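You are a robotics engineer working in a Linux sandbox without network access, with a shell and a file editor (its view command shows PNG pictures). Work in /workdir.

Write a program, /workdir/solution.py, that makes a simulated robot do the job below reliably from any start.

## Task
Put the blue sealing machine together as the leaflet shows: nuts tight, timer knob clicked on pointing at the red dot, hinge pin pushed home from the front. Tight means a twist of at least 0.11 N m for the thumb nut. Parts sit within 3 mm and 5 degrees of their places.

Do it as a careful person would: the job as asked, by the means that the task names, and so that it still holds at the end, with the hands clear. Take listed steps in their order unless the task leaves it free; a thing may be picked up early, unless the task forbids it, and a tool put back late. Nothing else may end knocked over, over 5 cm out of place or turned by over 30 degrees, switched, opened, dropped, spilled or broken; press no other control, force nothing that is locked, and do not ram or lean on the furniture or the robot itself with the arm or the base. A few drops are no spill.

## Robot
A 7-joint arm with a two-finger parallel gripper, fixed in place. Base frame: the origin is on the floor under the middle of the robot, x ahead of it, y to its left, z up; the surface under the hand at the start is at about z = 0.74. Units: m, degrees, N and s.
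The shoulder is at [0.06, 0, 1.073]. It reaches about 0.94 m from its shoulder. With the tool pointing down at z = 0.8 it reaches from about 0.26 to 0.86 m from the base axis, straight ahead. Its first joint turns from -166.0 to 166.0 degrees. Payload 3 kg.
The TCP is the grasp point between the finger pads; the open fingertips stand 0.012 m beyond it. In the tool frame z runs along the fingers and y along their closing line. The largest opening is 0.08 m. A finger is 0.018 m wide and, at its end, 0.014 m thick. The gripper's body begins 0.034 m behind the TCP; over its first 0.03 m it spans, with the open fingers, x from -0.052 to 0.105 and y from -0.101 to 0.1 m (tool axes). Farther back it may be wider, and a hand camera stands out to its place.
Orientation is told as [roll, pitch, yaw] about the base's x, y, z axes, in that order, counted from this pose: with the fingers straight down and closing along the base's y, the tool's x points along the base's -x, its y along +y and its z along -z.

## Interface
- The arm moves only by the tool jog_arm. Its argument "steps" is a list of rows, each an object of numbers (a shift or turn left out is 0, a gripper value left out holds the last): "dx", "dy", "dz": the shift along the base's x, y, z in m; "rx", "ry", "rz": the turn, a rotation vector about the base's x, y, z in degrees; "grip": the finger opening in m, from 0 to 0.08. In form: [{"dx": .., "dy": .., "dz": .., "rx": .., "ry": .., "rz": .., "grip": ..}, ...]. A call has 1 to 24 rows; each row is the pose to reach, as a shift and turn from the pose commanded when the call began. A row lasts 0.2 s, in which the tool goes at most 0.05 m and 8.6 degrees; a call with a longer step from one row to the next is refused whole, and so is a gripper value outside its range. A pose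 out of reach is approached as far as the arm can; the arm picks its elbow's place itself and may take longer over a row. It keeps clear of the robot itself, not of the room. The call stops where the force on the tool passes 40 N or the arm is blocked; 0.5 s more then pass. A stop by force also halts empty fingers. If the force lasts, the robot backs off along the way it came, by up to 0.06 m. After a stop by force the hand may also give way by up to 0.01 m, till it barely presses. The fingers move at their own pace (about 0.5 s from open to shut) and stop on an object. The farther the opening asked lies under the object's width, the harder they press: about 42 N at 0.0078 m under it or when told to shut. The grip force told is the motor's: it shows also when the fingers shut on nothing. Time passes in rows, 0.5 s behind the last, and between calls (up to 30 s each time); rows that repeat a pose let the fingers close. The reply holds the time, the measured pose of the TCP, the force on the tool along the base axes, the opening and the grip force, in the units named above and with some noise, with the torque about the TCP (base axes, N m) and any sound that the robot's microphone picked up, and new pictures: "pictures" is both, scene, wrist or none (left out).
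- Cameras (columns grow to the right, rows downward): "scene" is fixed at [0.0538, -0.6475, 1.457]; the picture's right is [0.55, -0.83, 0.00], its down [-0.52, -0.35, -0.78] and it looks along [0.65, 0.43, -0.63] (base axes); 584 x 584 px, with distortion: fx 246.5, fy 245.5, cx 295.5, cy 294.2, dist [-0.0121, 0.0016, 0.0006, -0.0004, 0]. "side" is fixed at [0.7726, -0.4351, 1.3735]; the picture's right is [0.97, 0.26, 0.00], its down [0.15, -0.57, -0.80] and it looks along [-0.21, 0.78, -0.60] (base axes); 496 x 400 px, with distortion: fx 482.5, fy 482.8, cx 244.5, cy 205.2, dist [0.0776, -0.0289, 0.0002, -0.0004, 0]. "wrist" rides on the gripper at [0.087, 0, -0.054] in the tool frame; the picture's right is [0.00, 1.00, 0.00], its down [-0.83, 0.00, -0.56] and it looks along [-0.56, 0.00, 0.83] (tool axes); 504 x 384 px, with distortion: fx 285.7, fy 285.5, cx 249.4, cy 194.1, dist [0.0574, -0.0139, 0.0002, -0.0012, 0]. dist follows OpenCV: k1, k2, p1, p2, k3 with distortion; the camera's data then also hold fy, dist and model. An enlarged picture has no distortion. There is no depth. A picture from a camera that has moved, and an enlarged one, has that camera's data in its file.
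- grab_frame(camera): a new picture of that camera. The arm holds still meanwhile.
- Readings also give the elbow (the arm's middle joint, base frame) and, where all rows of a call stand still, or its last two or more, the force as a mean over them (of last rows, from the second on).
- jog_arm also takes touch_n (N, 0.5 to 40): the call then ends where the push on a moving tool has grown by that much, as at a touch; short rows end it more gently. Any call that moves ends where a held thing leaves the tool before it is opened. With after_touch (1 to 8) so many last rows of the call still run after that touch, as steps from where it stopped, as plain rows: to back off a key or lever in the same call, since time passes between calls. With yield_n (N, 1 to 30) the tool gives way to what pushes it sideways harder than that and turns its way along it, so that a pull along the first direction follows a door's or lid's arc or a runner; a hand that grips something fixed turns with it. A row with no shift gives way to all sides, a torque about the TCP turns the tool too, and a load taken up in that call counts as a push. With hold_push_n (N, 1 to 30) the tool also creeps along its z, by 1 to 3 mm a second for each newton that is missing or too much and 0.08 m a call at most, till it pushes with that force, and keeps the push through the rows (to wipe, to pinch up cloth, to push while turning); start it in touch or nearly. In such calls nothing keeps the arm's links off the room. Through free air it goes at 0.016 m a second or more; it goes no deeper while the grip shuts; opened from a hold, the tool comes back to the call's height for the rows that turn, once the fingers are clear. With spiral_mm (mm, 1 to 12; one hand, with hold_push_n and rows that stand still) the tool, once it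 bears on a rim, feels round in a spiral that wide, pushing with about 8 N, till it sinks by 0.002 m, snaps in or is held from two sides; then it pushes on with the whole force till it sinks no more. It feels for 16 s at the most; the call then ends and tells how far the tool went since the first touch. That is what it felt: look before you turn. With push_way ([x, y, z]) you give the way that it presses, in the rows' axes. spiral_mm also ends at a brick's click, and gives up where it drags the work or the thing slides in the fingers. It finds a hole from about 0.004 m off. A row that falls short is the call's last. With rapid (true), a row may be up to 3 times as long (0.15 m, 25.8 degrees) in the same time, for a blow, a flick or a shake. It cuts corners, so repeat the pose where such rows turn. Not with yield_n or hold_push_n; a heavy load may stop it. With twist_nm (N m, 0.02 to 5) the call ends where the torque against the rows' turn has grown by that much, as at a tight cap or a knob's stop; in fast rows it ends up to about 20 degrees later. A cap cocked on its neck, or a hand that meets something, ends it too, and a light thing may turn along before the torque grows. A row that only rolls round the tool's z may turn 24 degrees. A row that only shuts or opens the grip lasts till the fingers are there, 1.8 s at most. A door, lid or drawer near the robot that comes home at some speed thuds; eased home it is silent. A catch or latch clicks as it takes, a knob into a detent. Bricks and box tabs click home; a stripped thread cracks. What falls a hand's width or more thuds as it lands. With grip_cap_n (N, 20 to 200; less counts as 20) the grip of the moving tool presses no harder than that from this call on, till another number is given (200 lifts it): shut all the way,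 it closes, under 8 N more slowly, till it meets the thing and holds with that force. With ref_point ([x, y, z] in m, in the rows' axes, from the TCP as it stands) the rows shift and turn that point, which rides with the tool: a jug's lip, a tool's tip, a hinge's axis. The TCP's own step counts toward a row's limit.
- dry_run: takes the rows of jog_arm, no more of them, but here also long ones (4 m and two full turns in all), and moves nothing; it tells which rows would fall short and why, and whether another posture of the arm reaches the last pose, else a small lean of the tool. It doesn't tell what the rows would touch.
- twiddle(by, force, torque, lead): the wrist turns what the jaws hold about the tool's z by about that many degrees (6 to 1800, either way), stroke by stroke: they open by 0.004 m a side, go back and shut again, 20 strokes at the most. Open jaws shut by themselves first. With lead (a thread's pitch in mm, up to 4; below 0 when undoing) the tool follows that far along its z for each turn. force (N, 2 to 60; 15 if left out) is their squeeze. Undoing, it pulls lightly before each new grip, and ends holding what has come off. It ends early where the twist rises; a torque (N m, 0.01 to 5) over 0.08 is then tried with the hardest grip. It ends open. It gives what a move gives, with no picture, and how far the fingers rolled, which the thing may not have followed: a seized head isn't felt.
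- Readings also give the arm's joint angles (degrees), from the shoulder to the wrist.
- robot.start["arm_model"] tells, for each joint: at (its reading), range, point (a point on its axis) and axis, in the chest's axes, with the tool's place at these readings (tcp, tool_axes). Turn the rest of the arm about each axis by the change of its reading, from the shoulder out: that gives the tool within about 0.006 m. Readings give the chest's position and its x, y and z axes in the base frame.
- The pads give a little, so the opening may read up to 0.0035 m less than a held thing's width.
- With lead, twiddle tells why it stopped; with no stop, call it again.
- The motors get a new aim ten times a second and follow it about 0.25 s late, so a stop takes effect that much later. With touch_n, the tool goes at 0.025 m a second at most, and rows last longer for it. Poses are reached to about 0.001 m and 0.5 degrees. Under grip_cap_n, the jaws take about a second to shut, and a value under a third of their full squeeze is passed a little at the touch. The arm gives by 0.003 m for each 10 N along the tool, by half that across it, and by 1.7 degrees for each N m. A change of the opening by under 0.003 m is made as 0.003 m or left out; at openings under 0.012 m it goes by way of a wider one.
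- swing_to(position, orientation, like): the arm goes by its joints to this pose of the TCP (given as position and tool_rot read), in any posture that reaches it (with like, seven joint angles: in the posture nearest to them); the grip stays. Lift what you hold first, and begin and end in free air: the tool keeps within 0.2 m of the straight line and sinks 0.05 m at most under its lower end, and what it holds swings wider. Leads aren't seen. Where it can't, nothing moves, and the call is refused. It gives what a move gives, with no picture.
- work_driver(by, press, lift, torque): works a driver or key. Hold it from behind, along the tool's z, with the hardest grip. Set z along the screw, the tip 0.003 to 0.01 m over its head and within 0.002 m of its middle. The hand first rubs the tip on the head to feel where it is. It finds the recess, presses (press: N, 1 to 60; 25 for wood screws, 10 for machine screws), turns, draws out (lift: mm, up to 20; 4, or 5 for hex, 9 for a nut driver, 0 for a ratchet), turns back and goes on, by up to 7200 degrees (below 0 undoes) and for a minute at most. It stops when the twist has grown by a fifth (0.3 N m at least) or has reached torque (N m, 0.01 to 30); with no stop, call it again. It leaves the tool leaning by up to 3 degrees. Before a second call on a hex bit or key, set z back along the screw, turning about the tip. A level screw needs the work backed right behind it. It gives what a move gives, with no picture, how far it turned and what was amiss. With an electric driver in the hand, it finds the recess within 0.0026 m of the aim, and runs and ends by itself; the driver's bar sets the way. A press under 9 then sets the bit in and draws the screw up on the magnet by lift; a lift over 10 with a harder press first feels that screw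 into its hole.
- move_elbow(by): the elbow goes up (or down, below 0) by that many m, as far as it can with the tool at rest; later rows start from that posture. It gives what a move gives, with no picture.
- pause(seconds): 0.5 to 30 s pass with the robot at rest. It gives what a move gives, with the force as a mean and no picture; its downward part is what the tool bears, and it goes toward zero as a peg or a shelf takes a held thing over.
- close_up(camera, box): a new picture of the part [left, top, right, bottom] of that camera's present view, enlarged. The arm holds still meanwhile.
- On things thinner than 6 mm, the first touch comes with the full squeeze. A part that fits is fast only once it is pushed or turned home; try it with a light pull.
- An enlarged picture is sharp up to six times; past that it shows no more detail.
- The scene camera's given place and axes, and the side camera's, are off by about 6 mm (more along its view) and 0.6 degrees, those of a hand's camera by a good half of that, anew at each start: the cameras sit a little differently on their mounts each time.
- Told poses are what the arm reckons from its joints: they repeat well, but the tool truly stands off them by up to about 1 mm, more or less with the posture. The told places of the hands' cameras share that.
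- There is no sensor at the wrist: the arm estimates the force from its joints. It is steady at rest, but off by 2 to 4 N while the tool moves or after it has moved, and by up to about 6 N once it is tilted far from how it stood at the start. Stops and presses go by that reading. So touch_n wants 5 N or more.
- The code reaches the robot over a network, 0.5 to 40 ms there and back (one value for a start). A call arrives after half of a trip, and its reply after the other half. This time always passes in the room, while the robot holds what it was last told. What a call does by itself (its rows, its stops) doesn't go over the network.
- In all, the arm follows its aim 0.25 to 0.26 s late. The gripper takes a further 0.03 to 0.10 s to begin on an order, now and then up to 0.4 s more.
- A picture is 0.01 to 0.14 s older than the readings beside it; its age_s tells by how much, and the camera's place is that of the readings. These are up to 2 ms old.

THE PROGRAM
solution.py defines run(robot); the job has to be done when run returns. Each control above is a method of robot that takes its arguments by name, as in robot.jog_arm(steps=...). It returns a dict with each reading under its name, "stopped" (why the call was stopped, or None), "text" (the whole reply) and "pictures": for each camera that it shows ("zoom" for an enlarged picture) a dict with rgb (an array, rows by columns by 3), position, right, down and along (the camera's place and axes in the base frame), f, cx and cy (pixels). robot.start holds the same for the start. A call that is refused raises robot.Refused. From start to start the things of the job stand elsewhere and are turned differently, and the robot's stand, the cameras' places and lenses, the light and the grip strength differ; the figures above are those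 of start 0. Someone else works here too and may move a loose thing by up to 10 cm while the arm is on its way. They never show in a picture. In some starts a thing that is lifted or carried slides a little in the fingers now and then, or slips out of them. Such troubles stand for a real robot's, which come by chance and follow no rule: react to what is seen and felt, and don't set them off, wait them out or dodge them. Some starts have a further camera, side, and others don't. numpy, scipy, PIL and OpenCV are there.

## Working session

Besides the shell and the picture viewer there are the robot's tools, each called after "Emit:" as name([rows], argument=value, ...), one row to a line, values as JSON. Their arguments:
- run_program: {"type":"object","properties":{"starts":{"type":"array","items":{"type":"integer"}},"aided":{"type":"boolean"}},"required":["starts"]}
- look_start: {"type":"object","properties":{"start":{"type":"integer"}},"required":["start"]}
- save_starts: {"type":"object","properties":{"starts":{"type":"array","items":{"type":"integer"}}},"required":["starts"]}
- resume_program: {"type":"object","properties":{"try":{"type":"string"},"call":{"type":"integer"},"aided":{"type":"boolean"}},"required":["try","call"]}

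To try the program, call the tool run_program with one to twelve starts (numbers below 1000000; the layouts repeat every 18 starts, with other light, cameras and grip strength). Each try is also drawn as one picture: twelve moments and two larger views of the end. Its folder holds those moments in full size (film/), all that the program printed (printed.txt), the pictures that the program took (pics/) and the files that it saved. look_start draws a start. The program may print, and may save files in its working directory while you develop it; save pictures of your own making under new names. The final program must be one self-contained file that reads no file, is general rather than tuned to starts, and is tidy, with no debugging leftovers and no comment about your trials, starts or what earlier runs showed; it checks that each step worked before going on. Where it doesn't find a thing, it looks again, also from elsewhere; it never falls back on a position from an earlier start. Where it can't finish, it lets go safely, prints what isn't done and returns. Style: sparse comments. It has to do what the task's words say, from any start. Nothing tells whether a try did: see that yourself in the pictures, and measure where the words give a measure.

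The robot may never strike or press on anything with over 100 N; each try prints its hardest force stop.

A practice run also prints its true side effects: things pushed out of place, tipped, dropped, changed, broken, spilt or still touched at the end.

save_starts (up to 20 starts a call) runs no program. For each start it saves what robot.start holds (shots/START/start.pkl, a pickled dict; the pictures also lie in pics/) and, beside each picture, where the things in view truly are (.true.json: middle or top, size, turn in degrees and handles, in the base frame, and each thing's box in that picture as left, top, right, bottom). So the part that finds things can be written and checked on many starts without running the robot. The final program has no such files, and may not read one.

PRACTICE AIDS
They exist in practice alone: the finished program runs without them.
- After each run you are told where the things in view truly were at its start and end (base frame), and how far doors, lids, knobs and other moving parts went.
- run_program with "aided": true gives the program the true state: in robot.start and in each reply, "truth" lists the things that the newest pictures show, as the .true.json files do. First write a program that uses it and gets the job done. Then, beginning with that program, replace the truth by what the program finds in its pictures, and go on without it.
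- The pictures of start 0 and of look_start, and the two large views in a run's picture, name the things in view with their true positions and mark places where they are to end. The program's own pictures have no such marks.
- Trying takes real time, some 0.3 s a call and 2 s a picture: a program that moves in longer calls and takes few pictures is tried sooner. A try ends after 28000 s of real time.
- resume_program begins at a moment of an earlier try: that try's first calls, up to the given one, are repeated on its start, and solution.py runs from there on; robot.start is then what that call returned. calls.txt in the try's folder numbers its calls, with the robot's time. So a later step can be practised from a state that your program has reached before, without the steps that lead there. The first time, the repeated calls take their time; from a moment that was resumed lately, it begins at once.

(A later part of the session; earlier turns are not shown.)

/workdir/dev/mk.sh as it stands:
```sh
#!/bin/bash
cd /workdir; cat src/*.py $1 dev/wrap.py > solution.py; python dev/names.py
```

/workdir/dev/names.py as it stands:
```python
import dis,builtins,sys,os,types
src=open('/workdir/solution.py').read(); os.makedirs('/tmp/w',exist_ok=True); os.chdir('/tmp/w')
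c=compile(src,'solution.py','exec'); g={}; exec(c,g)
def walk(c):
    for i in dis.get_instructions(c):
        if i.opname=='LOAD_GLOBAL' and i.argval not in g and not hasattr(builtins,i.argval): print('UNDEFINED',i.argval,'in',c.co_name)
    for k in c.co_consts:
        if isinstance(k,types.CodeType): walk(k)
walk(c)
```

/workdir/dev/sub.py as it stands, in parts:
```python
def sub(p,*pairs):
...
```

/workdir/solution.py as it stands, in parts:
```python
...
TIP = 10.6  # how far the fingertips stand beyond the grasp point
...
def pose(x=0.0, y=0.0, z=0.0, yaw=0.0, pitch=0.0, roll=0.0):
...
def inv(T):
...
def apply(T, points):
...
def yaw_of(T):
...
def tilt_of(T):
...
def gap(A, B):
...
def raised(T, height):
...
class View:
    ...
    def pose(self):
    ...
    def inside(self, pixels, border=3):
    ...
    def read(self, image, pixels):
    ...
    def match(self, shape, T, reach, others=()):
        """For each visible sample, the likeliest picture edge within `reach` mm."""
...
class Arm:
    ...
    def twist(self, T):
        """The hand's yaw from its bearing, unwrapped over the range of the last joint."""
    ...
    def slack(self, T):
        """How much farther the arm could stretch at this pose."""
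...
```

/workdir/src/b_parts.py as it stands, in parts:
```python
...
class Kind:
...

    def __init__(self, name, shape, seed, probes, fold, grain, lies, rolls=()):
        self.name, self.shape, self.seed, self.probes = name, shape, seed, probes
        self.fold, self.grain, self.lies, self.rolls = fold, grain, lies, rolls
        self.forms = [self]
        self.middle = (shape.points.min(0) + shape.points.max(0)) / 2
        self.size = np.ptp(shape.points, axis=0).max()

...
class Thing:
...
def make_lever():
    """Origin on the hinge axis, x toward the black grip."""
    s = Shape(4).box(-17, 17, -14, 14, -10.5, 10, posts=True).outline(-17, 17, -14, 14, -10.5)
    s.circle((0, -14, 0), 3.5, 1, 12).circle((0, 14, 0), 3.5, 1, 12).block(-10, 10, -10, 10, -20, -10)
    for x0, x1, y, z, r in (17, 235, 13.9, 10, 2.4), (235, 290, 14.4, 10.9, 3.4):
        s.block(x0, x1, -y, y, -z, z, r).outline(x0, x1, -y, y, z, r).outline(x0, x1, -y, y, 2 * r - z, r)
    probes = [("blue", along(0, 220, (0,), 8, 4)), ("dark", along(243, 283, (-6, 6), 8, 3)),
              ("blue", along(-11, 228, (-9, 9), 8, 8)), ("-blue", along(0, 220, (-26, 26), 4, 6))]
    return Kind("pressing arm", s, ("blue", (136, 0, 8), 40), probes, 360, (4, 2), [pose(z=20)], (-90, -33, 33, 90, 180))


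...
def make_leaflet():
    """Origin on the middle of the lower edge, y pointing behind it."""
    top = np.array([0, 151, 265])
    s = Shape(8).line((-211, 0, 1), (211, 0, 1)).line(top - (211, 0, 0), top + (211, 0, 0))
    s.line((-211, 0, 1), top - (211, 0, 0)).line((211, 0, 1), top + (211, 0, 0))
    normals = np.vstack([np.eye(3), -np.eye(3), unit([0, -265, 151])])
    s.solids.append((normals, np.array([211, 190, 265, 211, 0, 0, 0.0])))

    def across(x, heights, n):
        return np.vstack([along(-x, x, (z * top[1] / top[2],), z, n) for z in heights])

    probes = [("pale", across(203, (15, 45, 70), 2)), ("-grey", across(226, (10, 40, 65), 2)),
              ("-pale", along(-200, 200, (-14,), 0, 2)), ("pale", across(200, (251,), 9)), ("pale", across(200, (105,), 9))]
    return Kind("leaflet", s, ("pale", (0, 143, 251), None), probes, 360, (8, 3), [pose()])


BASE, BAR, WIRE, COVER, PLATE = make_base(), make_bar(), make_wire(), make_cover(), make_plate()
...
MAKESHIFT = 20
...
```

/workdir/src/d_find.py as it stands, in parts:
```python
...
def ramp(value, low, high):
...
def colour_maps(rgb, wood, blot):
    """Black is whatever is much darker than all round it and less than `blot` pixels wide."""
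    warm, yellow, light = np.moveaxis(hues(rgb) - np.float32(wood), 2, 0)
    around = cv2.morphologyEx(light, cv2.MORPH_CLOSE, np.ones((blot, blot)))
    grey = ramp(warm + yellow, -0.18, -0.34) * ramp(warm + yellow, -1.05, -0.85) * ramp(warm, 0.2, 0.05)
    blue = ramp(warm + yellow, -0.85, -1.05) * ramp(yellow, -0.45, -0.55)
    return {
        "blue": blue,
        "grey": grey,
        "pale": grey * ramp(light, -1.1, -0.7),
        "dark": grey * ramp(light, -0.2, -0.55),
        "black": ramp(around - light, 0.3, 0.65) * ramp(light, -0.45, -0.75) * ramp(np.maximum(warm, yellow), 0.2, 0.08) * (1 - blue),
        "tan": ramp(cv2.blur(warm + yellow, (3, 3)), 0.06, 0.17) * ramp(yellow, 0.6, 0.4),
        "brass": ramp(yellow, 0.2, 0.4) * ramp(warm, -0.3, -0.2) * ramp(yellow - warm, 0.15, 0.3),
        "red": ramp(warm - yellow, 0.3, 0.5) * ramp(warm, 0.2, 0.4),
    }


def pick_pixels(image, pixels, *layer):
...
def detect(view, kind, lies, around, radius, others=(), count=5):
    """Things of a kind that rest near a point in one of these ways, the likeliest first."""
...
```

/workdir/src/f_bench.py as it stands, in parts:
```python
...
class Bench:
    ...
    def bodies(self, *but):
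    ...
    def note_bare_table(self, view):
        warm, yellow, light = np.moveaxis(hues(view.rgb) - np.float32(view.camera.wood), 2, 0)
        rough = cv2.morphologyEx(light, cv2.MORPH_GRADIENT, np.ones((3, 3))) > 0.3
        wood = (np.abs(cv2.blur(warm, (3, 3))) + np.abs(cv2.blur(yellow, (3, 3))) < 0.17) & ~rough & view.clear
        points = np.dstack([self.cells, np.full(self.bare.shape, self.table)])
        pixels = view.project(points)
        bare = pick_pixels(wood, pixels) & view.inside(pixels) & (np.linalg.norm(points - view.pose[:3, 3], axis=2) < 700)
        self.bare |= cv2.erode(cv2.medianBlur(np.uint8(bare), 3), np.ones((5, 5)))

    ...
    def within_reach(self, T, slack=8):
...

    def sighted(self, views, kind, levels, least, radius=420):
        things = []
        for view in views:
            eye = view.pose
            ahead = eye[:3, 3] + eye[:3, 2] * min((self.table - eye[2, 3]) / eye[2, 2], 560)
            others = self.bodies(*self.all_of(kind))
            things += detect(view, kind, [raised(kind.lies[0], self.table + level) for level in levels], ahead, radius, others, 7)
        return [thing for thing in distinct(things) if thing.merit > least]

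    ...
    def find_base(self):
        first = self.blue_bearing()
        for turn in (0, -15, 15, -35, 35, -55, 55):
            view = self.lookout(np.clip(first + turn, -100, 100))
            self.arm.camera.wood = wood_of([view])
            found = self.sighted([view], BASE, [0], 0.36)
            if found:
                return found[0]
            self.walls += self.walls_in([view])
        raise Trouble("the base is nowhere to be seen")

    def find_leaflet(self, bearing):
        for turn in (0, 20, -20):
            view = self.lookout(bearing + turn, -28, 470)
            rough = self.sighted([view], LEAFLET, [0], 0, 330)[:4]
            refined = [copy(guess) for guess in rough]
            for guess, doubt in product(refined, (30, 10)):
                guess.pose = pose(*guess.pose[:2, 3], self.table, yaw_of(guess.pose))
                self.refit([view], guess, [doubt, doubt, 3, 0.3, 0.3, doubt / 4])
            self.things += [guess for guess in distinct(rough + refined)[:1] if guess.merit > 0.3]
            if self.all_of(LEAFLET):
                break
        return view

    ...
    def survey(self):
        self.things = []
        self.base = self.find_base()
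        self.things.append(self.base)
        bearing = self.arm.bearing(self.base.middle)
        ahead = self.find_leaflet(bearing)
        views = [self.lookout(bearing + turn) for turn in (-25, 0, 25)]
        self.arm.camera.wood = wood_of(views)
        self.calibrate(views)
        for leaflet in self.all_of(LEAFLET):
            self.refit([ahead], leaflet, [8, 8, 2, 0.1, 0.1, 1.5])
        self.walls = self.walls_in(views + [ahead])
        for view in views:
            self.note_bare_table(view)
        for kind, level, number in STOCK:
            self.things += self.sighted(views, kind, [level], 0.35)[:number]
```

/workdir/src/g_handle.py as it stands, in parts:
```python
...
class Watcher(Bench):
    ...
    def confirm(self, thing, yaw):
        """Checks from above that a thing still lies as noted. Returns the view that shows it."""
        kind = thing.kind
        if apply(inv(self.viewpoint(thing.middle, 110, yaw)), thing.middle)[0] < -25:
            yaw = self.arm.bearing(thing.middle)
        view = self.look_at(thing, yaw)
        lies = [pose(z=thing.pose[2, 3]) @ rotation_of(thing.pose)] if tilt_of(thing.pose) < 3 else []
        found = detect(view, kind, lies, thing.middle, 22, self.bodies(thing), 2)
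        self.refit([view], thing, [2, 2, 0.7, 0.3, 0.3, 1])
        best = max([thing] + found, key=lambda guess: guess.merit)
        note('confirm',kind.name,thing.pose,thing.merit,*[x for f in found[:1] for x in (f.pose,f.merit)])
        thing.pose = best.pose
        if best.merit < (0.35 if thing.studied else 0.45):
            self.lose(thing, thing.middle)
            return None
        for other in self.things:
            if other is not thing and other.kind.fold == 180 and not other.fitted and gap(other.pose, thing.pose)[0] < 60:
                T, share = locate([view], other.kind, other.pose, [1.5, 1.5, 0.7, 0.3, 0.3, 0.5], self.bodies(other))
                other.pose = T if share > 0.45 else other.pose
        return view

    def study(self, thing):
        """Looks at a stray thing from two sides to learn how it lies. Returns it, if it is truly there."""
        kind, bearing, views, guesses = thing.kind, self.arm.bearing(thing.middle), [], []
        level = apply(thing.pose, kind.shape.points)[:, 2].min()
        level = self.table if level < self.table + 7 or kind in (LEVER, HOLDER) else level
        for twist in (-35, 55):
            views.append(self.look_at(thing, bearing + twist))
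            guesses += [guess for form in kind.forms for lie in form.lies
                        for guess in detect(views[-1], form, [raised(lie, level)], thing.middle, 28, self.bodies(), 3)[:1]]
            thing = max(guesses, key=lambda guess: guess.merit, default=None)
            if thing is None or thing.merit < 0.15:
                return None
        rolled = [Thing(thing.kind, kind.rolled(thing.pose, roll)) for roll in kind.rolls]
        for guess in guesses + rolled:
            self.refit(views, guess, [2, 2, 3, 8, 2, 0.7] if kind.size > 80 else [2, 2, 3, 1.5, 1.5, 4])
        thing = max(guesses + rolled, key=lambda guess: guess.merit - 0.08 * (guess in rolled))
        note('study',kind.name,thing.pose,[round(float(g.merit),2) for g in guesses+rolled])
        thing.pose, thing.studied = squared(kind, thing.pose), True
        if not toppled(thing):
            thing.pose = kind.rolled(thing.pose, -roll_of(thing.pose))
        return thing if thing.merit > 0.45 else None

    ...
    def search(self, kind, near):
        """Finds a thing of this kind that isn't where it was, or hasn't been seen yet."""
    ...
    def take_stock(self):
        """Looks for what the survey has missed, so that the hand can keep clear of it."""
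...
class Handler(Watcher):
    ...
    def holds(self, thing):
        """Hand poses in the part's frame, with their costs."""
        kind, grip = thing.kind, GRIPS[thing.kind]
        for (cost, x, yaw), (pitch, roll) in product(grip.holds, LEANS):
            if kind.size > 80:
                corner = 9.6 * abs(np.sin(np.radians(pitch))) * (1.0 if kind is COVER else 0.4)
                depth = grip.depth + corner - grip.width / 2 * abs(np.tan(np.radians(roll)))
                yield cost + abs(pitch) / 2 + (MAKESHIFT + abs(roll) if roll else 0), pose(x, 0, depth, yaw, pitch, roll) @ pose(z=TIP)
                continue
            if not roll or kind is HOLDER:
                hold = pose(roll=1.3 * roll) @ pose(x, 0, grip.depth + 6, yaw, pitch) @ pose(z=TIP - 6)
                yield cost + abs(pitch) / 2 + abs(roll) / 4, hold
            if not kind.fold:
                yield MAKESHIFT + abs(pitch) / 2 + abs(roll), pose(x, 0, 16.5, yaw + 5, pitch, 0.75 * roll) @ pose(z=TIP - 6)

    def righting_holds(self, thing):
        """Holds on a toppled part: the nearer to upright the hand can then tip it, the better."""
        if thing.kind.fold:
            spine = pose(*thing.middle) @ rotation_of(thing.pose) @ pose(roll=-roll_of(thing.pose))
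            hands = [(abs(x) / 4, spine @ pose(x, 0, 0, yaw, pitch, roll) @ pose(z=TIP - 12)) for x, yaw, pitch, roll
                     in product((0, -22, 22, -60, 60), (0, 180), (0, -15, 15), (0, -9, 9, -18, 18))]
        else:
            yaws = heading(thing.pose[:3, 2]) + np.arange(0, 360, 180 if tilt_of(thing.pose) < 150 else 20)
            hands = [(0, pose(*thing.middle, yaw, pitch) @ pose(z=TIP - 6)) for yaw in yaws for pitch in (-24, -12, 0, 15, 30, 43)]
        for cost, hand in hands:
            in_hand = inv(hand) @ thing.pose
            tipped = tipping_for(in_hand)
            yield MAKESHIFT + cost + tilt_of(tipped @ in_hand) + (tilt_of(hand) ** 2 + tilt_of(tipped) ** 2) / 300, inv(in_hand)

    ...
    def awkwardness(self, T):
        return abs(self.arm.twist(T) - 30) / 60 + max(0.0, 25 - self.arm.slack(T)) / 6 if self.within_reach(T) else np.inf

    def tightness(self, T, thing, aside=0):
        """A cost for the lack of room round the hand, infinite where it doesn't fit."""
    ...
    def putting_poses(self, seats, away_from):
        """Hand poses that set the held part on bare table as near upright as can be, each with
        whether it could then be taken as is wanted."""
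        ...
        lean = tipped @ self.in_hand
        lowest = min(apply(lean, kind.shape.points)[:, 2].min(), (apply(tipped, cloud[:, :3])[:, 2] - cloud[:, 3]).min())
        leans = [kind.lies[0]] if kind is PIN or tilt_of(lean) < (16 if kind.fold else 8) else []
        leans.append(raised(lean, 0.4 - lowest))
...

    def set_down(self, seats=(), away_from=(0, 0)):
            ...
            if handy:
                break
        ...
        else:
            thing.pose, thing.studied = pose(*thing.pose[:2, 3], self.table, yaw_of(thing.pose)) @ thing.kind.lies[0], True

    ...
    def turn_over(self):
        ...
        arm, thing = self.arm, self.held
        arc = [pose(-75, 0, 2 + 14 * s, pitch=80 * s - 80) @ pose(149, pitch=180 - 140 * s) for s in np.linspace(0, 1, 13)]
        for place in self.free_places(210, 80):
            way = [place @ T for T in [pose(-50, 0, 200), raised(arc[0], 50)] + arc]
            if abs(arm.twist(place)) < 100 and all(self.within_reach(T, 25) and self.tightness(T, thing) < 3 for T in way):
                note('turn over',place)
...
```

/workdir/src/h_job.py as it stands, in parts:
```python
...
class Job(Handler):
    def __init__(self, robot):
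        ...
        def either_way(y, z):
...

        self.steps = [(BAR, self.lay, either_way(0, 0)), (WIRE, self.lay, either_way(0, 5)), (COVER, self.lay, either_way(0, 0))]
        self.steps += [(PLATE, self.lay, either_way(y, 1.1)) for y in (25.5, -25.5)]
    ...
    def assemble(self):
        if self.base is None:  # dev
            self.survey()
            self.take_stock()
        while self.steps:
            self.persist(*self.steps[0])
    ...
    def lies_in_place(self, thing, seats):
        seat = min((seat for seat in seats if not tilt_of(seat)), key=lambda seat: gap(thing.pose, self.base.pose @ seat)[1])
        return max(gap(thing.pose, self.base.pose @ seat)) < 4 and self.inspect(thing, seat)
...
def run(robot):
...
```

```bash
cd /workdir; python - <<'E'
exec(open('dev/sub.py').read())
sub('b_parts.py','''probes, 360, (4, 2), [pose(z=20)], (-90''','''probes, 360, (4, 2),
                [pose(z=20)], (-90''',
'''0, 2)), ("pale", across(200, (251,), 9)), ("pale"''','''0, 2)),
              ("pale", across(200, (251,), 9)), ("pale"''')
sub('d_find.py','''        "black": ramp(around - light, 0.3, 0.65) * ramp(light, -0.45, -0.75) * ramp(np.maximum(warm, yellow), 0.2, 0.08) * (1 - blue),''',
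'''        "black": ramp(around - light, 0.3, 0.65) * ramp(light, -0.45, -0.75) * dull,''',
'''    return {
        "blue"''','''    dull = ramp(np.maximum(warm, yellow), 0.2, 0.08) * (1 - blue)
    return {
        "blue"''')
sub('f_bench.py','''        bare = pick_pixels(wood, pixels) & view.inside(pixels) & (np.linalg.norm(points - view.pose[:3, 3], axis=2) < 700)''',
'''        near = np.linalg.norm(points - view.pose[:3, 3], axis=2) < 700
        bare = pick_pixels(wood, pixels) & view.inside(pixels) & near''',
'''        things = []
        for view in views:
            eye''','''        things, lies = [], [raised(kind.lies[0], self.table + level)]
        for view in views:
            eye''','''[raised(kind.lies[0], self.table + level) for level in levels], ahead''','lies, ahead','def sighted(self, views, kind, levels,','def sighted(self, views, kind, level,',
'BASE, [0], 0.36','BASE, 0, 0.36','LEAFLET, [0], 0, 330','LEAFLET, 0, 0, 330','kind, [level], 0.35','kind, level, 0.35')
sub('g_handle.py','''            if other is not thing and other.kind.fold == 180 and not other.fitted and gap(other.pose, thing.pose)[0] < 60:''',
'''            beside = other is not thing and gap(other.pose, thing.pose)[0] < 60
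            if beside and other.kind.fold == 180 and not other.fitted:''',
'''            guesses += [guess for form in kind.forms for lie in form.lies
                        for guess in detect(views[-1], form, [raised(lie, level)], thing.middle, 28, self.bodies(), 3)[:1]]
''','''            for form in kind.forms:
                for lie in form.lies:
                    guesses += detect(views[-1], form, [raised(lie, level)], thing.middle, 28, self.bodies(), 3)[:1]
''',
'''                yield cost + abs(pitch) / 2 + (MAKESHIFT + abs(roll) if roll else 0), pose(x, 0, depth, yaw, pitch, roll) @ pose(z=TIP)''',
'''                hold = pose(x, 0, depth, yaw, pitch, roll) @ pose(z=TIP)
                yield cost + abs(pitch) / 2 + (MAKESHIFT + abs(roll) if roll else 0), hold''',
'''                yield MAKESHIFT + abs(pitch) / 2 + abs(roll), pose(x, 0, 16.5, yaw + 5, pitch, 0.75 * roll) @ pose(z=TIP - 6)''',
'''                hold = pose(x, 0, 16.5, yaw + 5, pitch, 0.75 * roll) @ pose(z=TIP - 6)
                yield MAKESHIFT + abs(pitch) / 2 + abs(roll), hold''',
'''pose(z=TIP - 6)) for yaw in yaws for pitch in (-24''','''pose(z=TIP - 6))
                     for yaw in yaws for pitch in (-24''',
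'''            yield MAKESHIFT + cost + tilt_of(tipped @ in_hand) + (tilt_of(hand) ** 2 + tilt_of(tipped) ** 2) / 300, inv(in_hand)''',
'''            strain = (tilt_of(hand) ** 2 + tilt_of(tipped) ** 2) / 300
            yield MAKESHIFT + cost + tilt_of(tipped @ in_hand) + strain, inv(in_hand)''',
'''        return abs(self.arm.twist(T) - 30) / 60 + max(0.0, 25 - self.arm.slack(T)) / 6 if self.within_reach(T) else np.inf''',
'''        if not self.within_reach(T):
            return np.inf
        return abs(self.arm.twist(T) - 30) / 60 + max(0.0, 25 - self.arm.slack(T)) / 6''',
'''[:, 2].min(), (apply(tipped''','''[:, 2].min(),
                     (apply(tipped''',
'''            thing.pose, thing.studied = pose(*thing.pose[:2, 3], self.table, yaw_of(thing.pose)) @ thing.kind.lies[0], True''',
'''            thing.pose = pose(*thing.pose[:2, 3], self.table, yaw_of(thing.pose)) @ thing.kind.lies[0]
            thing.studied = True''',
'''140 * s) for s in np.linspace(0, 1, 13)]''','''140 * s)
               for s in np.linspace(0, 1, 13)]''',
'''            if abs(arm.twist(place)) < 100 and all(self.within_reach(T, 25) and self.tightness(T, thing) < 3 for T in way):''',
'''            clear = (self.within_reach(T, 25) and self.tightness(T, thing) < 3 for T in way)
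            if abs(arm.twist(place)) < 100 and all(clear):''')
sub('h_job.py','''        self.steps = [(BAR, self.lay, either_way(0, 0)), (WIRE, self.lay, either_way(0, 5)), (COVER, self.lay, either_way(0, 0))]''',
'''        self.steps = [(kind, self.lay, either_way(0, z)) for kind, z in ((BAR, 0), (WIRE, 5), (COVER, 0))]''',
'''        seat = min((seat for seat in seats if not tilt_of(seat)), key=lambda seat: gap(thing.pose, self.base.pose @ seat)[1])''',
'''        level = [seat for seat in seats if not tilt_of(seat)]
        seat = min(level, key=lambda seat: gap(thing.pose, self.base.pose @ seat)[1])''')
E
cat > dev/final.py <<'E'
import glob,re,ast,subprocess
s=''.join(open(f).read() for f in sorted(glob.glob('/workdir/src/*.py')))
s=''.join(l for l in s.splitlines(True) if not re.match(r'\s*(note\(|log=\[\]|log\.append)',l))
old='''        if self.base is None:  # dev
            self.survey()
            self.take_stock()
'''
assert old in s
s=s.replace(old,'        self.survey()\n        self.take_stock()\n')
assert not re.search(r'\b(note|shot|checkpoint|open|truth)\(|# dev',s)
t=ast.parse(s); open('/workdir/solution.py','w').write(s)
names=[n.id for n in ast.walk(t) if isinstance(n,ast.Name) and isinstance(n.ctx,ast.Load)]+[n.attr for n in ast.walk(t) if isinstance(n,ast.Attribute) and isinstance(n.ctx,ast.Load)]
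for n in ast.walk(t):
    if isinstance(n,(ast.FunctionDef,ast.ClassDef)) and n.name not in names+['run','__init__']: print('unused',n.name)
    if isinstance(n,ast.alias) and (n.asname or n.name) not in names: print('unused import',n.name)
    if isinstance(n,ast.Attribute) and isinstance(n.ctx,ast.Store) and n.attr not in names: print('unused attr',n.attr)
    if isinstance(n,ast.FunctionDef):
        L={m.id for m in ast.walk(n) if isinstance(m,ast.Name) and isinstance(m.ctx,ast.Load)}
        for v in {m.id for m in ast.walk(n) if isinstance(m,ast.Name) and isinstance(m.ctx,ast.Store)}|{a.arg for a in n.args.args}:
            if v not in L|{'_','self'}: print('unused local',v,'in',n.name)
print(len(s.splitlines()),'lines; longest',max(map(len,s.splitlines())))
subprocess.run(['python','/workdir/dev/names.py'])
E
python dev/final.py; grep -n "#" solution.py
```

```text
unused local seats in check_cover
2029 lines; longest 120
15:TIP = 10.6  # how far the fingertips stand beyond the grasp point
19:# ---------------------------------------------------------------- poses
96:# ---------------------------------------------------------------- shapes
219:# ---------------------------------------------------------------- the parts
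404:# The loose parts, with their height above the table and their number.
408:# width between the pads; height of the fingertips on the part; how far above its seat it may be let go;
409:# holds as (cost, x on the part, yaw), of which those from MAKESHIFT up only serve to fetch a part nearer.
432:# ---------------------------------------------------------------- pictures and edge fitting
578:# ---------------------------------------------------------------- finding things
781:# ---------------------------------------------------------------- the arm
909:            # The commanded pose is never told: keep the record of it on the mean of the readings.
958:# ---------------------------------------------------------------- the work place
1072:    # ------------------------------------------------------------ looking
1162:        # Raising base and camera together changes little, so the fit is begun at several heights.
1187:# ---------------------------------------------------------------- keeping sight of things
1340:# ---------------------------------------------------------------- taking and setting down
1365:        self.misses = []  # hand poses at which a grasp has failed
1692:# ---------------------------------------------------------------- the assembly
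1711:        self.begun = None  # a part that is on the machine but not yet fast
1840:    # ------------------------------------------------------------ thumb nuts
1950:    # ------------------------------------------------------------ push fits
```

```bash
cd /workdir; dev/mk.sh
```

```text
(no output)
```

Emit:
run_program(starts=[112,113,114,115,116,117,120,121,124,125,127,129], aided=false)

```text
start 112: the program ran to its end; ended at 842 s after 700 calls; force stops 0; side effects: none; picture: runs/045_start112/film.png
truly, at the start (base frame, m): sealer base middle [0.709, 0.1, 0.788], turned -91.0 degrees; insulating bar middle [0.667, 0.455, 0.754], turned 16.0 degrees; heating wire middle [0.691, 0.368, 0.753], turned 16.0 degrees; wire cover middle [0.679, 0.411, 0.756], turned 16.0 degrees; clamp plate middle [0.655, 0.497, 0.753], turned 16.0 degrees; clamp plate middle [0.702, 0.328, 0.753], turned 16.0 degrees; pressing arm middle [0.513, 0.088, 0.755], turned -131.0 degrees; hinge pin middle [0.593, -0.178, 0.767], turned -69.0 degrees; thumb nut middle [0.628, -0.109, 0.747], turned 96.0 degrees; thumb nut middle [0.575, -0.119, 0.747], turned 93.0 degrees; thumb nut middle [0.866, -0.073, 0.747], turned 100.0 degrees; thumb nut middle [0.756, -0.139, 0.747], turned 92.0 degrees; timer knob middle [0.908, -0.072, 0.748], turned -72.0 degrees; pin block middle [0.594, -0.179, 0.761], turned -69.0 degrees; tartlet insert middle [0.575, -0.316, 0.751], turned -91.0 degrees; short divider middle [0.65, -0.316, 0.759], turned -90.0 degrees
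truly, at the end (base frame, m): sealer base middle [0.708, 0.1, 0.788], turned -91.0 degrees; insulating bar middle [0.708, 0.08, 0.8], turned 89.0 degrees; heating wire middle [0.708, 0.08, 0.804], turned -91.0 degrees; wire cover middle [0.709, 0.081, 0.802], turned 89.0 degrees; clamp plate middle [0.683, 0.08, 0.801], turned 89.0 degrees; clamp plate middle [0.734, 0.079, 0.801], turned -91.0 degrees; pressing arm middle [0.709, 0.088, 0.822], turned -91.0 degrees; hinge pin middle [0.705, 0.225, 0.825], turned -91.0 degrees; thumb nut middle [0.683, 0.135, 0.81], turned 92.0 degrees; thumb nut middle [0.733, 0.025, 0.81], turned 135.0 degrees; thumb nut middle [0.682, 0.025, 0.81], turned 34.0 degrees; thumb nut middle [0.734, 0.135, 0.81], turned 42.0 degrees; timer knob middle [0.678, -0.031, 0.807], turned -91.0 degrees; parts rest middle [0.679, 0.412, 0.746], turned -74.0 degrees; sealer leaflet middle [0.926, 0.219, 0.873], turned -85.0 degrees; pin block middle [0.593, -0.178, 0.761], turned -69.0 degrees

start 113: the program ran to its end; ended at 957 s after 726 calls; force stops 0; side effects: none; picture: runs/045_start113/film.png
truly, at the start (base frame, m): sealer base middle [0.744, 0.34, 0.788], turned -90.0 degrees; insulating bar middle [0.561, 0.641, 0.754], turned -10.0 degrees; heating wire middle [0.545, 0.552, 0.753], turned -10.0 degrees; wire cover middle [0.553, 0.596, 0.756], turned -10.0 degrees; clamp plate middle [0.568, 0.684, 0.753], turned -10.0 degrees; clamp plate middle [0.538, 0.511, 0.753], turned -10.0 degrees; pressing arm middle [0.523, 0.291, 0.755], turned 143.0 degrees; hinge pin middle [0.53, 0.13, 0.767], turned -102.0 degrees; thumb nut middle [0.61, 0.141, 0.747], turned 164.0 degrees; thumb nut middle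 [0.591, 0.06, 0.747], turned 100.0 degrees; thumb nut middle [0.804, 0.147, 0.747], turned 110.0 degrees; thumb nut middle [0.653, 0.07, 0.747], turned 84.0 degrees; timer knob middle [0.727, 0.139, 0.748], turned -65.0 degrees; parts rest middle [0.553, 0.597, 0.746], turned -100.0 degrees
truly, at the end (base frame, m): sealer base middle [0.743, 0.34, 0.788], turned -91.0 degrees; insulating bar middle [0.742, 0.32, 0.8], turned 89.0 degrees; heating wire middle [0.742, 0.32, 0.804], turned 89.0 degrees; wire cover middle [0.742, 0.32, 0.802], turned 89.0 degrees; clamp plate middle [0.717, 0.32, 0.801], turned 89.0 degrees; clamp plate middle [0.767, 0.319, 0.801], turned 89.0 degrees; pressing arm middle [0.742, 0.328, 0.822], turned -91.0 degrees; hinge pin middle [0.74, 0.464, 0.825], turned -91.0 degrees; thumb nut middle [0.718, 0.375, 0.81], turned 127.0 degrees; thumb nut middle [0.767, 0.264, 0.81], turned 102.0 degrees; thumb nut middle [0.716, 0.265, 0.81], turned 137.0 degrees; thumb nut middle [0.769, 0.374, 0.81], turned 55.0 degrees; timer knob middle [0.711, 0.209, 0.807], turned -91.0 degrees; sealer leaflet middle [0.916, 0.395, 0.873], turned -86.0 degrees; parts rest middle [0.553, 0.597, 0.746], turned -100.0 degrees; pin block middle [0.53, 0.13, 0.761], turned -103.0 degrees

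start 114: the program ran to its end; ended at 1090 s after 782 calls; force stops 0; side effects: none; picture: runs/045_start114/film.png
truly, at the start (base frame, m): sealer base middle [0.758, 0.059, 0.788], turned -89.0 degrees; insulating bar middle [0.735, 0.402, 0.754], turned -23.0 degrees; heating wire middle [0.7, 0.318, 0.753], turned -23.0 degrees; wire cover middle [0.718, 0.36, 0.756], turned -23.0 degrees; clamp plate middle [0.752, 0.442, 0.753], turned -23.0 degrees; clamp plate middle [0.684, 0.28, 0.753], turned -23.0 degrees; pressing arm middle [0.582, 0.055, 0.755], turned -80.0 degrees; hinge pin middle [0.526, -0.192, 0.767], turned -81.0 degrees; thumb nut middle [0.647, -0.16, 0.747], turned 109.0 degrees; thumb nut middle [0.743, -0.134, 0.747], turned 102.0 degrees; thumb nut middle [0.604, -0.144, 0.747], turned 23.0 degrees; thumb nut middle [0.67, -0.099, 0.747], turned -153.0 degrees; timer knob middle [0.819, -0.189, 0.748], turned -16.0 degrees; pin block middle [0.527, -0.192, 0.761], turned -80.0 degrees; tartlet insert middle [0.525, -0.366, 0.751], turned -91.0 degrees; short divider middle [0.6, -0.366, 0.759], turned -90.0 degrees
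truly, at the end (base frame, m): sealer base middle [0.757, 0.058, 0.788], turned -90.0 degrees; insulating bar middle [0.756, 0.039, 0.8], turned 90.0 degrees; heating wire middle [0.757, 0.039, 0.804], turned 91.0 degrees; wire cover middle [0.757, 0.038, 0.802], turned 90.0 degrees; clamp plate middle [0.732, 0.038, 0.801], turned 90.0 degrees; clamp plate middle [0.782, 0.038, 0.801], turned 90.0 degrees; pressing arm middle [0.757, 0.047, 0.822], turned -90.0 degrees; hinge pin middle [0.751, 0.183, 0.825], turned -90.0 degrees; thumb nut middle [0.731, 0.093, 0.81], turned 105.0 degrees; thumb nut middle [0.732, -0.017, 0.81], turned 39.0 degrees; thumb nut middle [0.783, -0.016, 0.81], turned 0.0 degrees; thumb nut middle [0.782, 0.094, 0.81], turned 131.0 degrees; timer knob middle [0.729, -0.073, 0.807], turned -90.0 degrees; parts rest middle [0.718, 0.361, 0.746], turned -113.0 degrees; sealer leaflet middle [0.925, 0.061, 0.873], turned -90.0 degrees; pin block middle [0.526, -0.191, 0.761], turned -80.0 degrees

start 115: the program ran to its end; ended at 896 s after 719 calls; force stops 0; side effects: none; picture: runs/045_start115/film.png
truly, at the start (base frame, m): sealer base middle [0.782, 0.079, 0.788], turned -89.0 degrees; insulating bar middle [0.679, 0.445, 0.754], turned 0.0 degrees; heating wire middle [0.679, 0.354, 0.753], turned 0.0 degrees; wire cover middle [0.679, 0.399, 0.756], turned 0.0 degrees; clamp plate middle [0.68, 0.488, 0.753], turned 0.0 degrees; clamp plate middle [0.679, 0.313, 0.753], turned 0.0 degrees; pressing arm middle [0.603, 0.085, 0.755], turned -69.0 degrees; hinge pin middle [0.578, -0.148, 0.767], turned -113.0 degrees; thumb nut middle [0.674, -0.111, 0.747], turned 99.0 degrees; thumb nut middle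 [0.719, -0.213, 0.747], turned 93.0 degrees; thumb nut middle [0.722, -0.104, 0.747], turned -110.0 degrees; thumb nut middle [0.667, -0.149, 0.747], turned 136.0 degrees; timer knob middle [0.828, -0.133, 0.748], turned 178.0 degrees; parts rest middle [0.679, 0.4, 0.746], turned -90.0 degrees
truly, at the end (base frame, m): sealer base middle [0.783, 0.079, 0.788], turned -89.0 degrees; insulating bar middle [0.784, 0.059, 0.8], turned 91.0 degrees; heating wire middle [0.784, 0.059, 0.804], turned 91.0 degrees; wire cover middle [0.785, 0.06, 0.802], turned 91.0 degrees; clamp plate middle [0.758, 0.058, 0.801], turned 91.0 degrees; clamp plate middle [0.809, 0.059, 0.801], turned 91.0 degrees; pressing arm middle [0.784, 0.067, 0.822], turned -89.0 degrees; hinge pin middle [0.776, 0.204, 0.825], turned -89.0 degrees; thumb nut middle [0.81, 0.004, 0.81], turned 75.0 degrees; thumb nut middle [0.759, 0.003, 0.81], turned 67.0 degrees; thumb nut middle [0.808, 0.114, 0.81], turned -13.0 degrees; thumb nut middle [0.757, 0.113, 0.81], turned 128.0 degrees; timer knob middle [0.757, -0.053, 0.807], turned -88.0 degrees; parts rest middle [0.679, 0.4, 0.746], turned -90.0 degrees; sealer leaflet middle [0.968, 0.136, 0.873], turned -89.0 degrees; pin block middle [0.579, -0.148, 0.761], turned -113.0 degrees

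start 116: the program ran to its end; ended at 1017 s after 821 calls; force stops 0; side effects: none; picture: runs/045_start116/film.png
truly, at the start (base frame, m): sealer base middle [0.8, 0.281, 0.788], turned -97.0 degrees; insulating bar middle [0.609, 0.618, 0.754], turned 4.0 degrees; heating wire middle [0.615, 0.527, 0.753], turned 4.0 degrees; wire cover middle [0.612, 0.572, 0.756], turned 4.0 degrees; clamp plate middle [0.606, 0.661, 0.753], turned 4.0 degrees; clamp plate middle [0.618, 0.486, 0.753], turned 4.0 degrees; pressing arm middle [0.637, 0.286, 0.755], turned -70.0 degrees; hinge pin middle [0.564, 0.074, 0.767], turned -101.0 degrees; thumb nut middle [0.665, 0.098, 0.747], turned 92.0 degrees; thumb nut middle [0.682, -0.025, 0.747], turned 137.0 degrees; thumb nut middle [0.723, 0.075, 0.747], turned 102.0 degrees; thumb nut middle [0.626, 0.105, 0.747], turned 103.0 degrees; timer knob middle [0.822, 0.041, 0.748], turned -9.0 degrees; pin block middle [0.565, 0.073, 0.761], turned -101.0 degrees
truly, at the end (base frame, m): sealer base middle [0.799, 0.281, 0.788], turned -97.0 degrees; insulating bar middle [0.796, 0.262, 0.8], turned 83.0 degrees; heating wire middle [0.796, 0.262, 0.804], turned 83.0 degrees; wire cover middle [0.796, 0.261, 0.802], turned 83.0 degrees; clamp plate middle [0.772, 0.264, 0.801], turned 83.0 degrees; clamp plate middle [0.821, 0.258, 0.801], turned 83.0 degrees; pressing arm middle [0.798, 0.27, 0.822], turned -97.0 degrees; hinge pin middle [0.809, 0.406, 0.825], turned -97.0 degrees; thumb nut middle [0.777, 0.319, 0.81], turned 65.0 degrees; thumb nut middle [0.828, 0.313, 0.81], turned 146.0 degrees; thumb nut middle [0.764, 0.21, 0.81], turned 83.0 degrees; thumb nut middle [0.815,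 0.204, 0.81], turned 71.0 degrees; timer knob middle [0.754, 0.155, 0.807], turned -97.0 degrees; sealer leaflet middle [0.974, 0.319, 0.873], turned -90.0 degrees; parts rest middle [0.612, 0.573, 0.746], turned -86.0 degrees; pin block middle [0.564, 0.073, 0.761], turned -101.0 degrees

start 117: the program ran to its end; ended at 1131 s after 837 calls; force stops 0; side effects: none; picture: runs/045_start117/film.png
truly, at the start (base frame, m): sealer base middle [0.697, 0.147, 0.788], turned -76.0 degrees; insulating bar middle [0.622, 0.509, 0.754], turned -16.0 degrees; heating wire middle [0.597, 0.421, 0.753], turned -16.0 degrees; wire cover middle [0.61, 0.464, 0.756], turned -16.0 degrees; clamp plate middle [0.634, 0.55, 0.753], turned -16.0 degrees; clamp plate middle [0.586, 0.382, 0.753], turned -16.0 degrees; pressing arm middle [0.538, 0.13, 0.755], turned -93.0 degrees; hinge pin middle [0.461, -0.022, 0.767], turned -109.0 degrees; thumb nut middle [0.595, -0.026, 0.747], turned 80.0 degrees; thumb nut middle [0.596, -0.089, 0.747], turned -95.0 degrees; thumb nut middle [0.802, 0.032, 0.747], turned 90.0 degrees; thumb nut middle [0.632, -0.085, 0.747], turned 83.0 degrees; timer knob middle [0.779, -0.129, 0.748], turned 132.0 degrees; pin block middle [0.461, -0.023, 0.761], turned -109.0 degrees; tartlet insert middle [0.525, -0.266, 0.751], turned -91.0 degrees; short divider middle [0.6, -0.266, 0.759], turned -90.0 degrees
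truly, at the end (base frame, m): sealer base middle [0.696, 0.146, 0.788], turned -76.0 degrees; insulating bar middle [0.701, 0.127, 0.8], turned -76.0 degrees; heating wire middle [0.701, 0.126, 0.804], turned 104.0 degrees; wire cover middle [0.7, 0.127, 0.802], turned 104.0 degrees; clamp plate middle [0.677, 0.121, 0.801], turned 103.0 degrees; clamp plate middle [0.725, 0.133, 0.801], turned 104.0 degrees; pressing arm middle [0.699, 0.135, 0.822], turned -77.0 degrees; hinge pin middle [0.663, 0.266, 0.825], turned -76.0 degrees; thumb nut middle [0.663, 0.174, 0.81], turned 72.0 degrees; thumb nut middle [0.713, 0.186, 0.81], turned -96.0 degrees; thumb nut middle [0.739, 0.079, 0.81], turned -6.0 degrees; thumb nut middle [0.689, 0.067, 0.81], turned 83.0 degrees; timer knob middle [0.699, 0.012, 0.807], turned -76.0 degrees; parts rest middle [0.61, 0.465, 0.746], turned -106.0 degrees; pin block middle [0.461, -0.024, 0.761], turned -111.0 degrees; sealer leaflet middle [0.923, 0.169, 0.873], turned -90.0 degrees

start 120: the program ran to its end; ended at 1142 s after 860 calls; force stops 1, the hardest at 40 N; side effects: none; picture: runs/045_start120/film.png
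truly, at the start (base frame, m): sealer base middle [0.735, 0.114, 0.788], turned -93.0 degrees; insulating bar middle [0.732, 0.486, 0.754], turned -22.0 degrees; heating wire middle [0.697, 0.402, 0.753], turned -22.0 degrees; wire cover middle [0.714, 0.443, 0.756], turned -22.0 degrees; clamp plate middle [0.748, 0.526, 0.753], turned -22.0 degrees; clamp plate middle [0.681, 0.364, 0.753], turned -22.0 degrees; pressing arm middle [0.497, 0.192, 0.755], turned -150.0 degrees; hinge pin middle [0.515, -0.018, 0.767], turned -112.0 degrees; thumb nut middle [0.586, -0.005, 0.747], turned 93.0 degrees; thumb nut middle [0.508, -0.095, 0.747], turned 78.0 degrees; thumb nut middle [0.629, -0.099, 0.747], turned 93.0 degrees; thumb nut middle [0.815, -0.064, 0.747], turned 79.0 degrees; timer knob middle [0.737, -0.1, 0.748], turned 9.0 degrees; pin block middle [0.515, -0.019, 0.761], turned -112.0 degrees
truly, at the end (base frame, m): sealer base middle [0.737, 0.113, 0.788], turned -93.0 degrees; insulating bar middle [0.737, 0.093, 0.8], turned 87.0 degrees; heating wire middle [0.737, 0.093, 0.804], turned 87.0 degrees; wire cover middle [0.737, 0.094, 0.802], turned 87.0 degrees; clamp plate middle [0.711, 0.094, 0.801], turned 87.0 degrees; clamp plate middle [0.762, 0.092, 0.801], turned 87.0 degrees; pressing arm middle [0.737, 0.101, 0.822], turned -93.0 degrees; hinge pin middle [0.738, 0.239, 0.825], turned -93.0 degrees; thumb nut middle [0.713, 0.149, 0.81], turned 67.0 degrees; thumb nut middle [0.759, 0.037, 0.81], turned -9.0 degrees; thumb nut middle [0.764, 0.147, 0.81], turned 4.0 degrees; thumb nut middle [0.708, 0.039, 0.81], turned -119.0 degrees; timer knob middle [0.702, -0.016, 0.807], turned -92.0 degrees; sealer leaflet middle [0.924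, 0.174, 0.873], turned -91.0 degrees; parts rest middle [0.715, 0.445, 0.746], turned -112.0 degrees; pin block middle [0.515, -0.019, 0.761], turned -113.0 degrees

start 121: the program ran to its end; ended at 927 s after 756 calls; force stops 0; side effects: none; picture: runs/045_start121/film.png
truly, at the start (base frame, m): sealer base middle [0.711, 0.101, 0.788], turned 80.0 degrees; insulating bar middle [0.671, 0.457, 0.754], turned 7.0 degrees; heating wire middle [0.683, 0.367, 0.753], turned 7.0 degrees; wire cover middle [0.677, 0.411, 0.756], turned 7.0 degrees; clamp plate middle [0.666, 0.5, 0.753], turned 7.0 degrees; clamp plate middle [0.688, 0.326, 0.753], turned 7.0 degrees; pressing arm middle [0.567, 0.076, 0.755], turned 95.0 degrees; hinge pin middle [0.542, -0.138, 0.767], turned -113.0 degrees; thumb nut middle [0.687, -0.093, 0.747], turned 98.0 degrees; thumb nut middle [0.799, -0.178, 0.747], turned 98.0 degrees; thumb nut middle [0.739, -0.096, 0.747], turned 60.0 degrees; thumb nut middle [0.711, -0.207, 0.747], turned 120.0 degrees; timer knob middle [0.83, -0.134, 0.748], turned -11.0 degrees; pin block middle [0.542, -0.139, 0.761], turned -113.0 degrees
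truly, at the end (base frame, m): sealer base middle [0.71, 0.102, 0.788], turned 80.0 degrees; insulating bar middle [0.714, 0.121, 0.8], turned 80.0 degrees; heating wire middle [0.714, 0.122, 0.804], turned 80.0 degrees; wire cover middle [0.715, 0.122, 0.802], turned 80.0 degrees; clamp plate middle [0.738, 0.117, 0.801], turned 80.0 degrees; clamp plate middle [0.688, 0.125, 0.801], turned 80.0 degrees; pressing arm middle [0.712, 0.113, 0.822], turned 80.0 degrees; hinge pin middle [0.693, -0.022, 0.825], turned 80.0 degrees; thumb nut middle [0.698, 0.18, 0.81], turned 28.0 degrees; thumb nut middle [0.748, 0.171, 0.81], turned 83.0 degrees; thumb nut middle [0.679, 0.072, 0.81], turned 148.0 degrees; thumb nut middle [0.729, 0.063, 0.81], turned 95.0 degrees; timer knob middle [0.761, 0.226, 0.807], turned 79.0 degrees; pin block middle [0.542, -0.139, 0.761], turned -112.0 degrees; sealer leaflet middle [0.944, 0.134, 0.873], turned -92.0 degrees; short divider middle [0.65, -0.316, 0.759], turned -90.0 degrees

start 124: the program ran to its end; ended at 1050 s after 820 calls; force stops 0; side effects: none; picture: runs/045_start124/film.png
truly, at the start (base frame, m): sealer base middle [0.744, 0.343, 0.788], turned 92.0 degrees; insulating bar middle [0.566, 0.663, 0.754], turned 2.0 degrees; heating wire middle [0.569, 0.572, 0.753], turned 2.0 degrees; wire cover middle [0.568, 0.617, 0.756], turned 2.0 degrees; clamp plate middle [0.565, 0.706, 0.753], turned 2.0 degrees; clamp plate middle [0.57, 0.531, 0.753], turned 2.0 degrees; pressing arm middle [0.519, 0.348, 0.755], turned -145.0 degrees; hinge pin middle [0.517, 0.187, 0.767], turned -114.0 degrees; thumb nut middle [0.649, 0.206, 0.747], turned 94.0 degrees; thumb nut middle [0.616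, 0.108, 0.747], turned 84.0 degrees; thumb nut middle [0.628, 0.159, 0.747], turned 88.0 degrees; thumb nut middle [0.574, 0.114, 0.747], turned 43.0 degrees; timer knob middle [0.716, 0.085, 0.748], turned -82.0 degrees; pin block middle [0.518, 0.187, 0.761], turned -114.0 degrees; tartlet insert middle [0.525, -0.066, 0.751], turned -91.0 degrees; short divider middle [0.6, -0.066, 0.759], turned -90.0 degrees
truly, at the end (base frame, m): sealer base middle [0.744, 0.343, 0.788], turned 92.0 degrees; insulating bar middle [0.743, 0.364, 0.8], turned 92.0 degrees; heating wire middle [0.743, 0.363, 0.804], turned 92.0 degrees; wire cover middle [0.743, 0.364, 0.802], turned 92.0 degrees; clamp plate middle [0.768, 0.363, 0.801], turned 92.0 degrees; clamp plate middle [0.718, 0.362, 0.801], turned 92.0 degrees; pressing arm middle [0.743, 0.355, 0.822], turned 92.0 degrees; hinge pin middle [0.753, 0.218, 0.825], turned 92.0 degrees; thumb nut middle [0.766, 0.419, 0.81], turned 49.0 degrees; thumb nut middle [0.77, 0.309, 0.81], turned 78.0 degrees; thumb nut middle [0.719, 0.307, 0.81], turned 77.0 degrees; thumb nut middle [0.715, 0.417, 0.81], turned -14.0 degrees; timer knob middle [0.768, 0.475, 0.807], turned 93.0 degrees; pin block middle [0.518, 0.187, 0.761], turned -114.0 degrees; sealer leaflet middle [0.915, 0.355, 0.873], turned -87.0 degrees; long divider middle [0.68, -0.066, 0.759], turned -90.0 degrees

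start 125: the program ran to its end; ended at 954 s after 773 calls; force stops 0; side effects: none; picture: runs/045_start125/film.png
truly, at the start (base frame, m): sealer base middle [0.721, 0.131, 0.788], turned -101.0 degrees; insulating bar middle [0.624, 0.508, 0.754], turned 21.0 degrees; heating wire middle [0.657, 0.423, 0.753], turned 21.0 degrees; wire cover middle [0.64, 0.465, 0.756], turned 21.0 degrees; clamp plate middle [0.608, 0.548, 0.753], turned 21.0 degrees; clamp plate middle [0.672, 0.385, 0.753], turned 21.0 degrees; pressing arm middle [0.546, 0.151, 0.755], turned -83.0 degrees; hinge pin middle [0.452, 0.013, 0.767], turned -96.0 degrees; thumb nut middle [0.6, -0.07, 0.747], turned 85.0 degrees; thumb nut middle [0.491, -0.083, 0.747], turned -97.0 degrees; thumb nut middle [0.616, 0.011, 0.747], turned 86.0 degrees; thumb nut middle [0.708, -0.133, 0.747], turned 124.0 degrees; timer knob middle [0.791, -0.075, 0.748], turned 100.0 degrees; parts rest middle [0.64, 0.466, 0.746], turned -69.0 degrees
truly, at the end (base frame, m): sealer base middle [0.718, 0.132, 0.788], turned -102.0 degrees; insulating bar middle [0.713, 0.112, 0.8], turned 78.0 degrees; heating wire middle [0.713, 0.112, 0.804], turned 78.0 degrees; wire cover middle [0.713, 0.113, 0.802], turned 78.0 degrees; clamp plate middle [0.689, 0.117, 0.801], turned 78.0 degrees; clamp plate middle [0.738, 0.107, 0.801], turned 78.0 degrees; pressing arm middle [0.715, 0.12, 0.822], turned -102.0 degrees; hinge pin middle [0.739, 0.255, 0.825], turned -102.0 degrees; thumb nut middle [0.7, 0.171, 0.81], turned 85.0 degrees; thumb nut middle [0.727, 0.053, 0.81], turned -74.0 degrees; thumb nut middle [0.75, 0.161, 0.81], turned 93.0 degrees; thumb nut middle [0.677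, 0.064, 0.81], turned 97.0 degrees; timer knob middle [0.663, 0.009, 0.807], turned -102.0 degrees; sealer leaflet middle [0.923, 0.181, 0.873], turned -93.0 degrees; parts rest middle [0.64, 0.466, 0.746], turned -69.0 degrees; pin block middle [0.452, 0.013, 0.761], turned -96.0 degrees

start 127: the program ran to its end; ended at 845 s after 712 calls; force stops 0; side effects: none; picture: runs/045_start127/film.png
truly, at the start (base frame, m): sealer base middle [0.793, 0.1, 0.788], turned -88.0 degrees; insulating bar middle [0.721, 0.46, 0.754], turned -7.0 degrees; heating wire middle [0.71, 0.369, 0.753], turned -7.0 degrees; wire cover middle [0.715, 0.414, 0.756], turned -7.0 degrees; clamp plate middle [0.726, 0.502, 0.753], turned -7.0 degrees; clamp plate middle [0.705, 0.328, 0.753], turned -7.0 degrees; pressing arm middle [0.57, 0.099, 0.755], turned -131.0 degrees; hinge pin middle [0.582, -0.143, 0.767], turned -75.0 degrees; thumb nut middle [0.598, -0.064, 0.747], turned -91.0 degrees; thumb nut middle [0.646, -0.158, 0.747], turned 78.0 degrees; thumb nut middle [0.654, -0.099, 0.747], turned 115.0 degrees; thumb nut middle [0.709, -0.069, 0.747], turned 89.0 degrees; timer knob middle [0.784, -0.103, 0.748], turned -63.0 degrees; tartlet insert middle [0.575, -0.316, 0.751], turned -91.0 degrees; pin block middle [0.582, -0.143, 0.761], turned -75.0 degrees; short divider middle [0.65, -0.316, 0.759], turned -90.0 degrees
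truly, at the end (base frame, m): sealer base middle [0.795, 0.099, 0.788], turned -88.0 degrees; insulating bar middle [0.796, 0.079, 0.8], turned 92.0 degrees; heating wire middle [0.796, 0.079, 0.804], turned 92.0 degrees; wire cover middle [0.796, 0.079, 0.802], turned 92.0 degrees; clamp plate middle [0.771, 0.078, 0.801], turned 92.0 degrees; clamp plate middle [0.822, 0.08, 0.801], turned 92.0 degrees; pressing arm middle [0.795, 0.088, 0.822], turned -88.0 degrees; hinge pin middle [0.785, 0.223, 0.825], turned -88.0 degrees; thumb nut middle [0.823, 0.025, 0.81], turned -105.0 degrees; thumb nut middle [0.819, 0.135, 0.81], turned 90.0 degrees; thumb nut middle [0.768, 0.133, 0.81], turned 133.0 degrees; thumb nut middle [0.772, 0.023, 0.81], turned 29.0 degrees; timer knob middle [0.771, -0.033, 0.807], turned -87.0 degrees; parts rest middle [0.715, 0.415, 0.746], turned -97.0 degrees; sealer leaflet middle [0.967, 0.06, 0.873], turned -86.0 degrees; pin block middle [0.582, -0.143, 0.761], turned -75.0 degrees

start 129: the program ran to its end; ended at 1052 s after 793 calls; force stops 0; side effects: none; picture: runs/045_start129/film.png
truly, at the start (base frame, m): sealer base middle [0.491, 0.127, 0.788], turned 84.0 degrees; insulating bar middle [0.652, 0.52, 0.754], turned -14.0 degrees; heating wire middle [0.629, 0.431, 0.753], turned -14.0 degrees; wire cover middle [0.64, 0.475, 0.756], turned -14.0 degrees; clamp plate middle [0.663, 0.561, 0.753], turned -14.0 degrees; clamp plate middle [0.619, 0.392, 0.753], turned -14.0 degrees; pressing arm middle [0.753, 0.168, 0.755], turned -111.0 degrees; hinge pin middle [0.615, 0.004, 0.767], turned -72.0 degrees; thumb nut middle [0.654, 0.08, 0.747], turned 65.0 degrees; thumb nut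 middle [0.687, -0.069, 0.747], turned 78.0 degrees; thumb nut middle [0.737, -0.012, 0.747], turned 21.0 degrees; thumb nut middle [0.855, -0.072, 0.747], turned 123.0 degrees; timer knob middle [0.891, -0.029, 0.748], turned -171.0 degrees
truly, at the end (base frame, m): sealer base middle [0.49, 0.127, 0.788], turned 84.0 degrees; insulating bar middle [0.492, 0.147, 0.8], turned 84.0 degrees; heating wire middle [0.492, 0.147, 0.804], turned 84.0 degrees; wire cover middle [0.493, 0.147, 0.802], turned 84.0 degrees; clamp plate middle [0.517, 0.144, 0.801], turned 84.0 degrees; clamp plate middle [0.467, 0.15, 0.801], turned 83.0 degrees; pressing arm middle [0.49, 0.139, 0.822], turned 84.0 degrees; hinge pin middle [0.48, 0.003, 0.825], turned 84.0 degrees; thumb nut middle [0.473, 0.205, 0.81], turned 29.0 degrees; thumb nut middle [0.511, 0.09, 0.81], turned 63.0 degrees; thumb nut middle [0.46, 0.095, 0.81], turned -13.0 degrees; thumb nut middle [0.523, 0.199, 0.81], turned 117.0 degrees; timer knob middle [0.533, 0.254, 0.807], turned 84.0 degrees; pin block middle [0.616, 0.004, 0.761], turned -72.0 degrees; tartlet insert middle [0.575, -0.216, 0.751], turned -91.0 degrees; short divider middle [0.65, -0.216, 0.759], turned -90.0 degrees
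```

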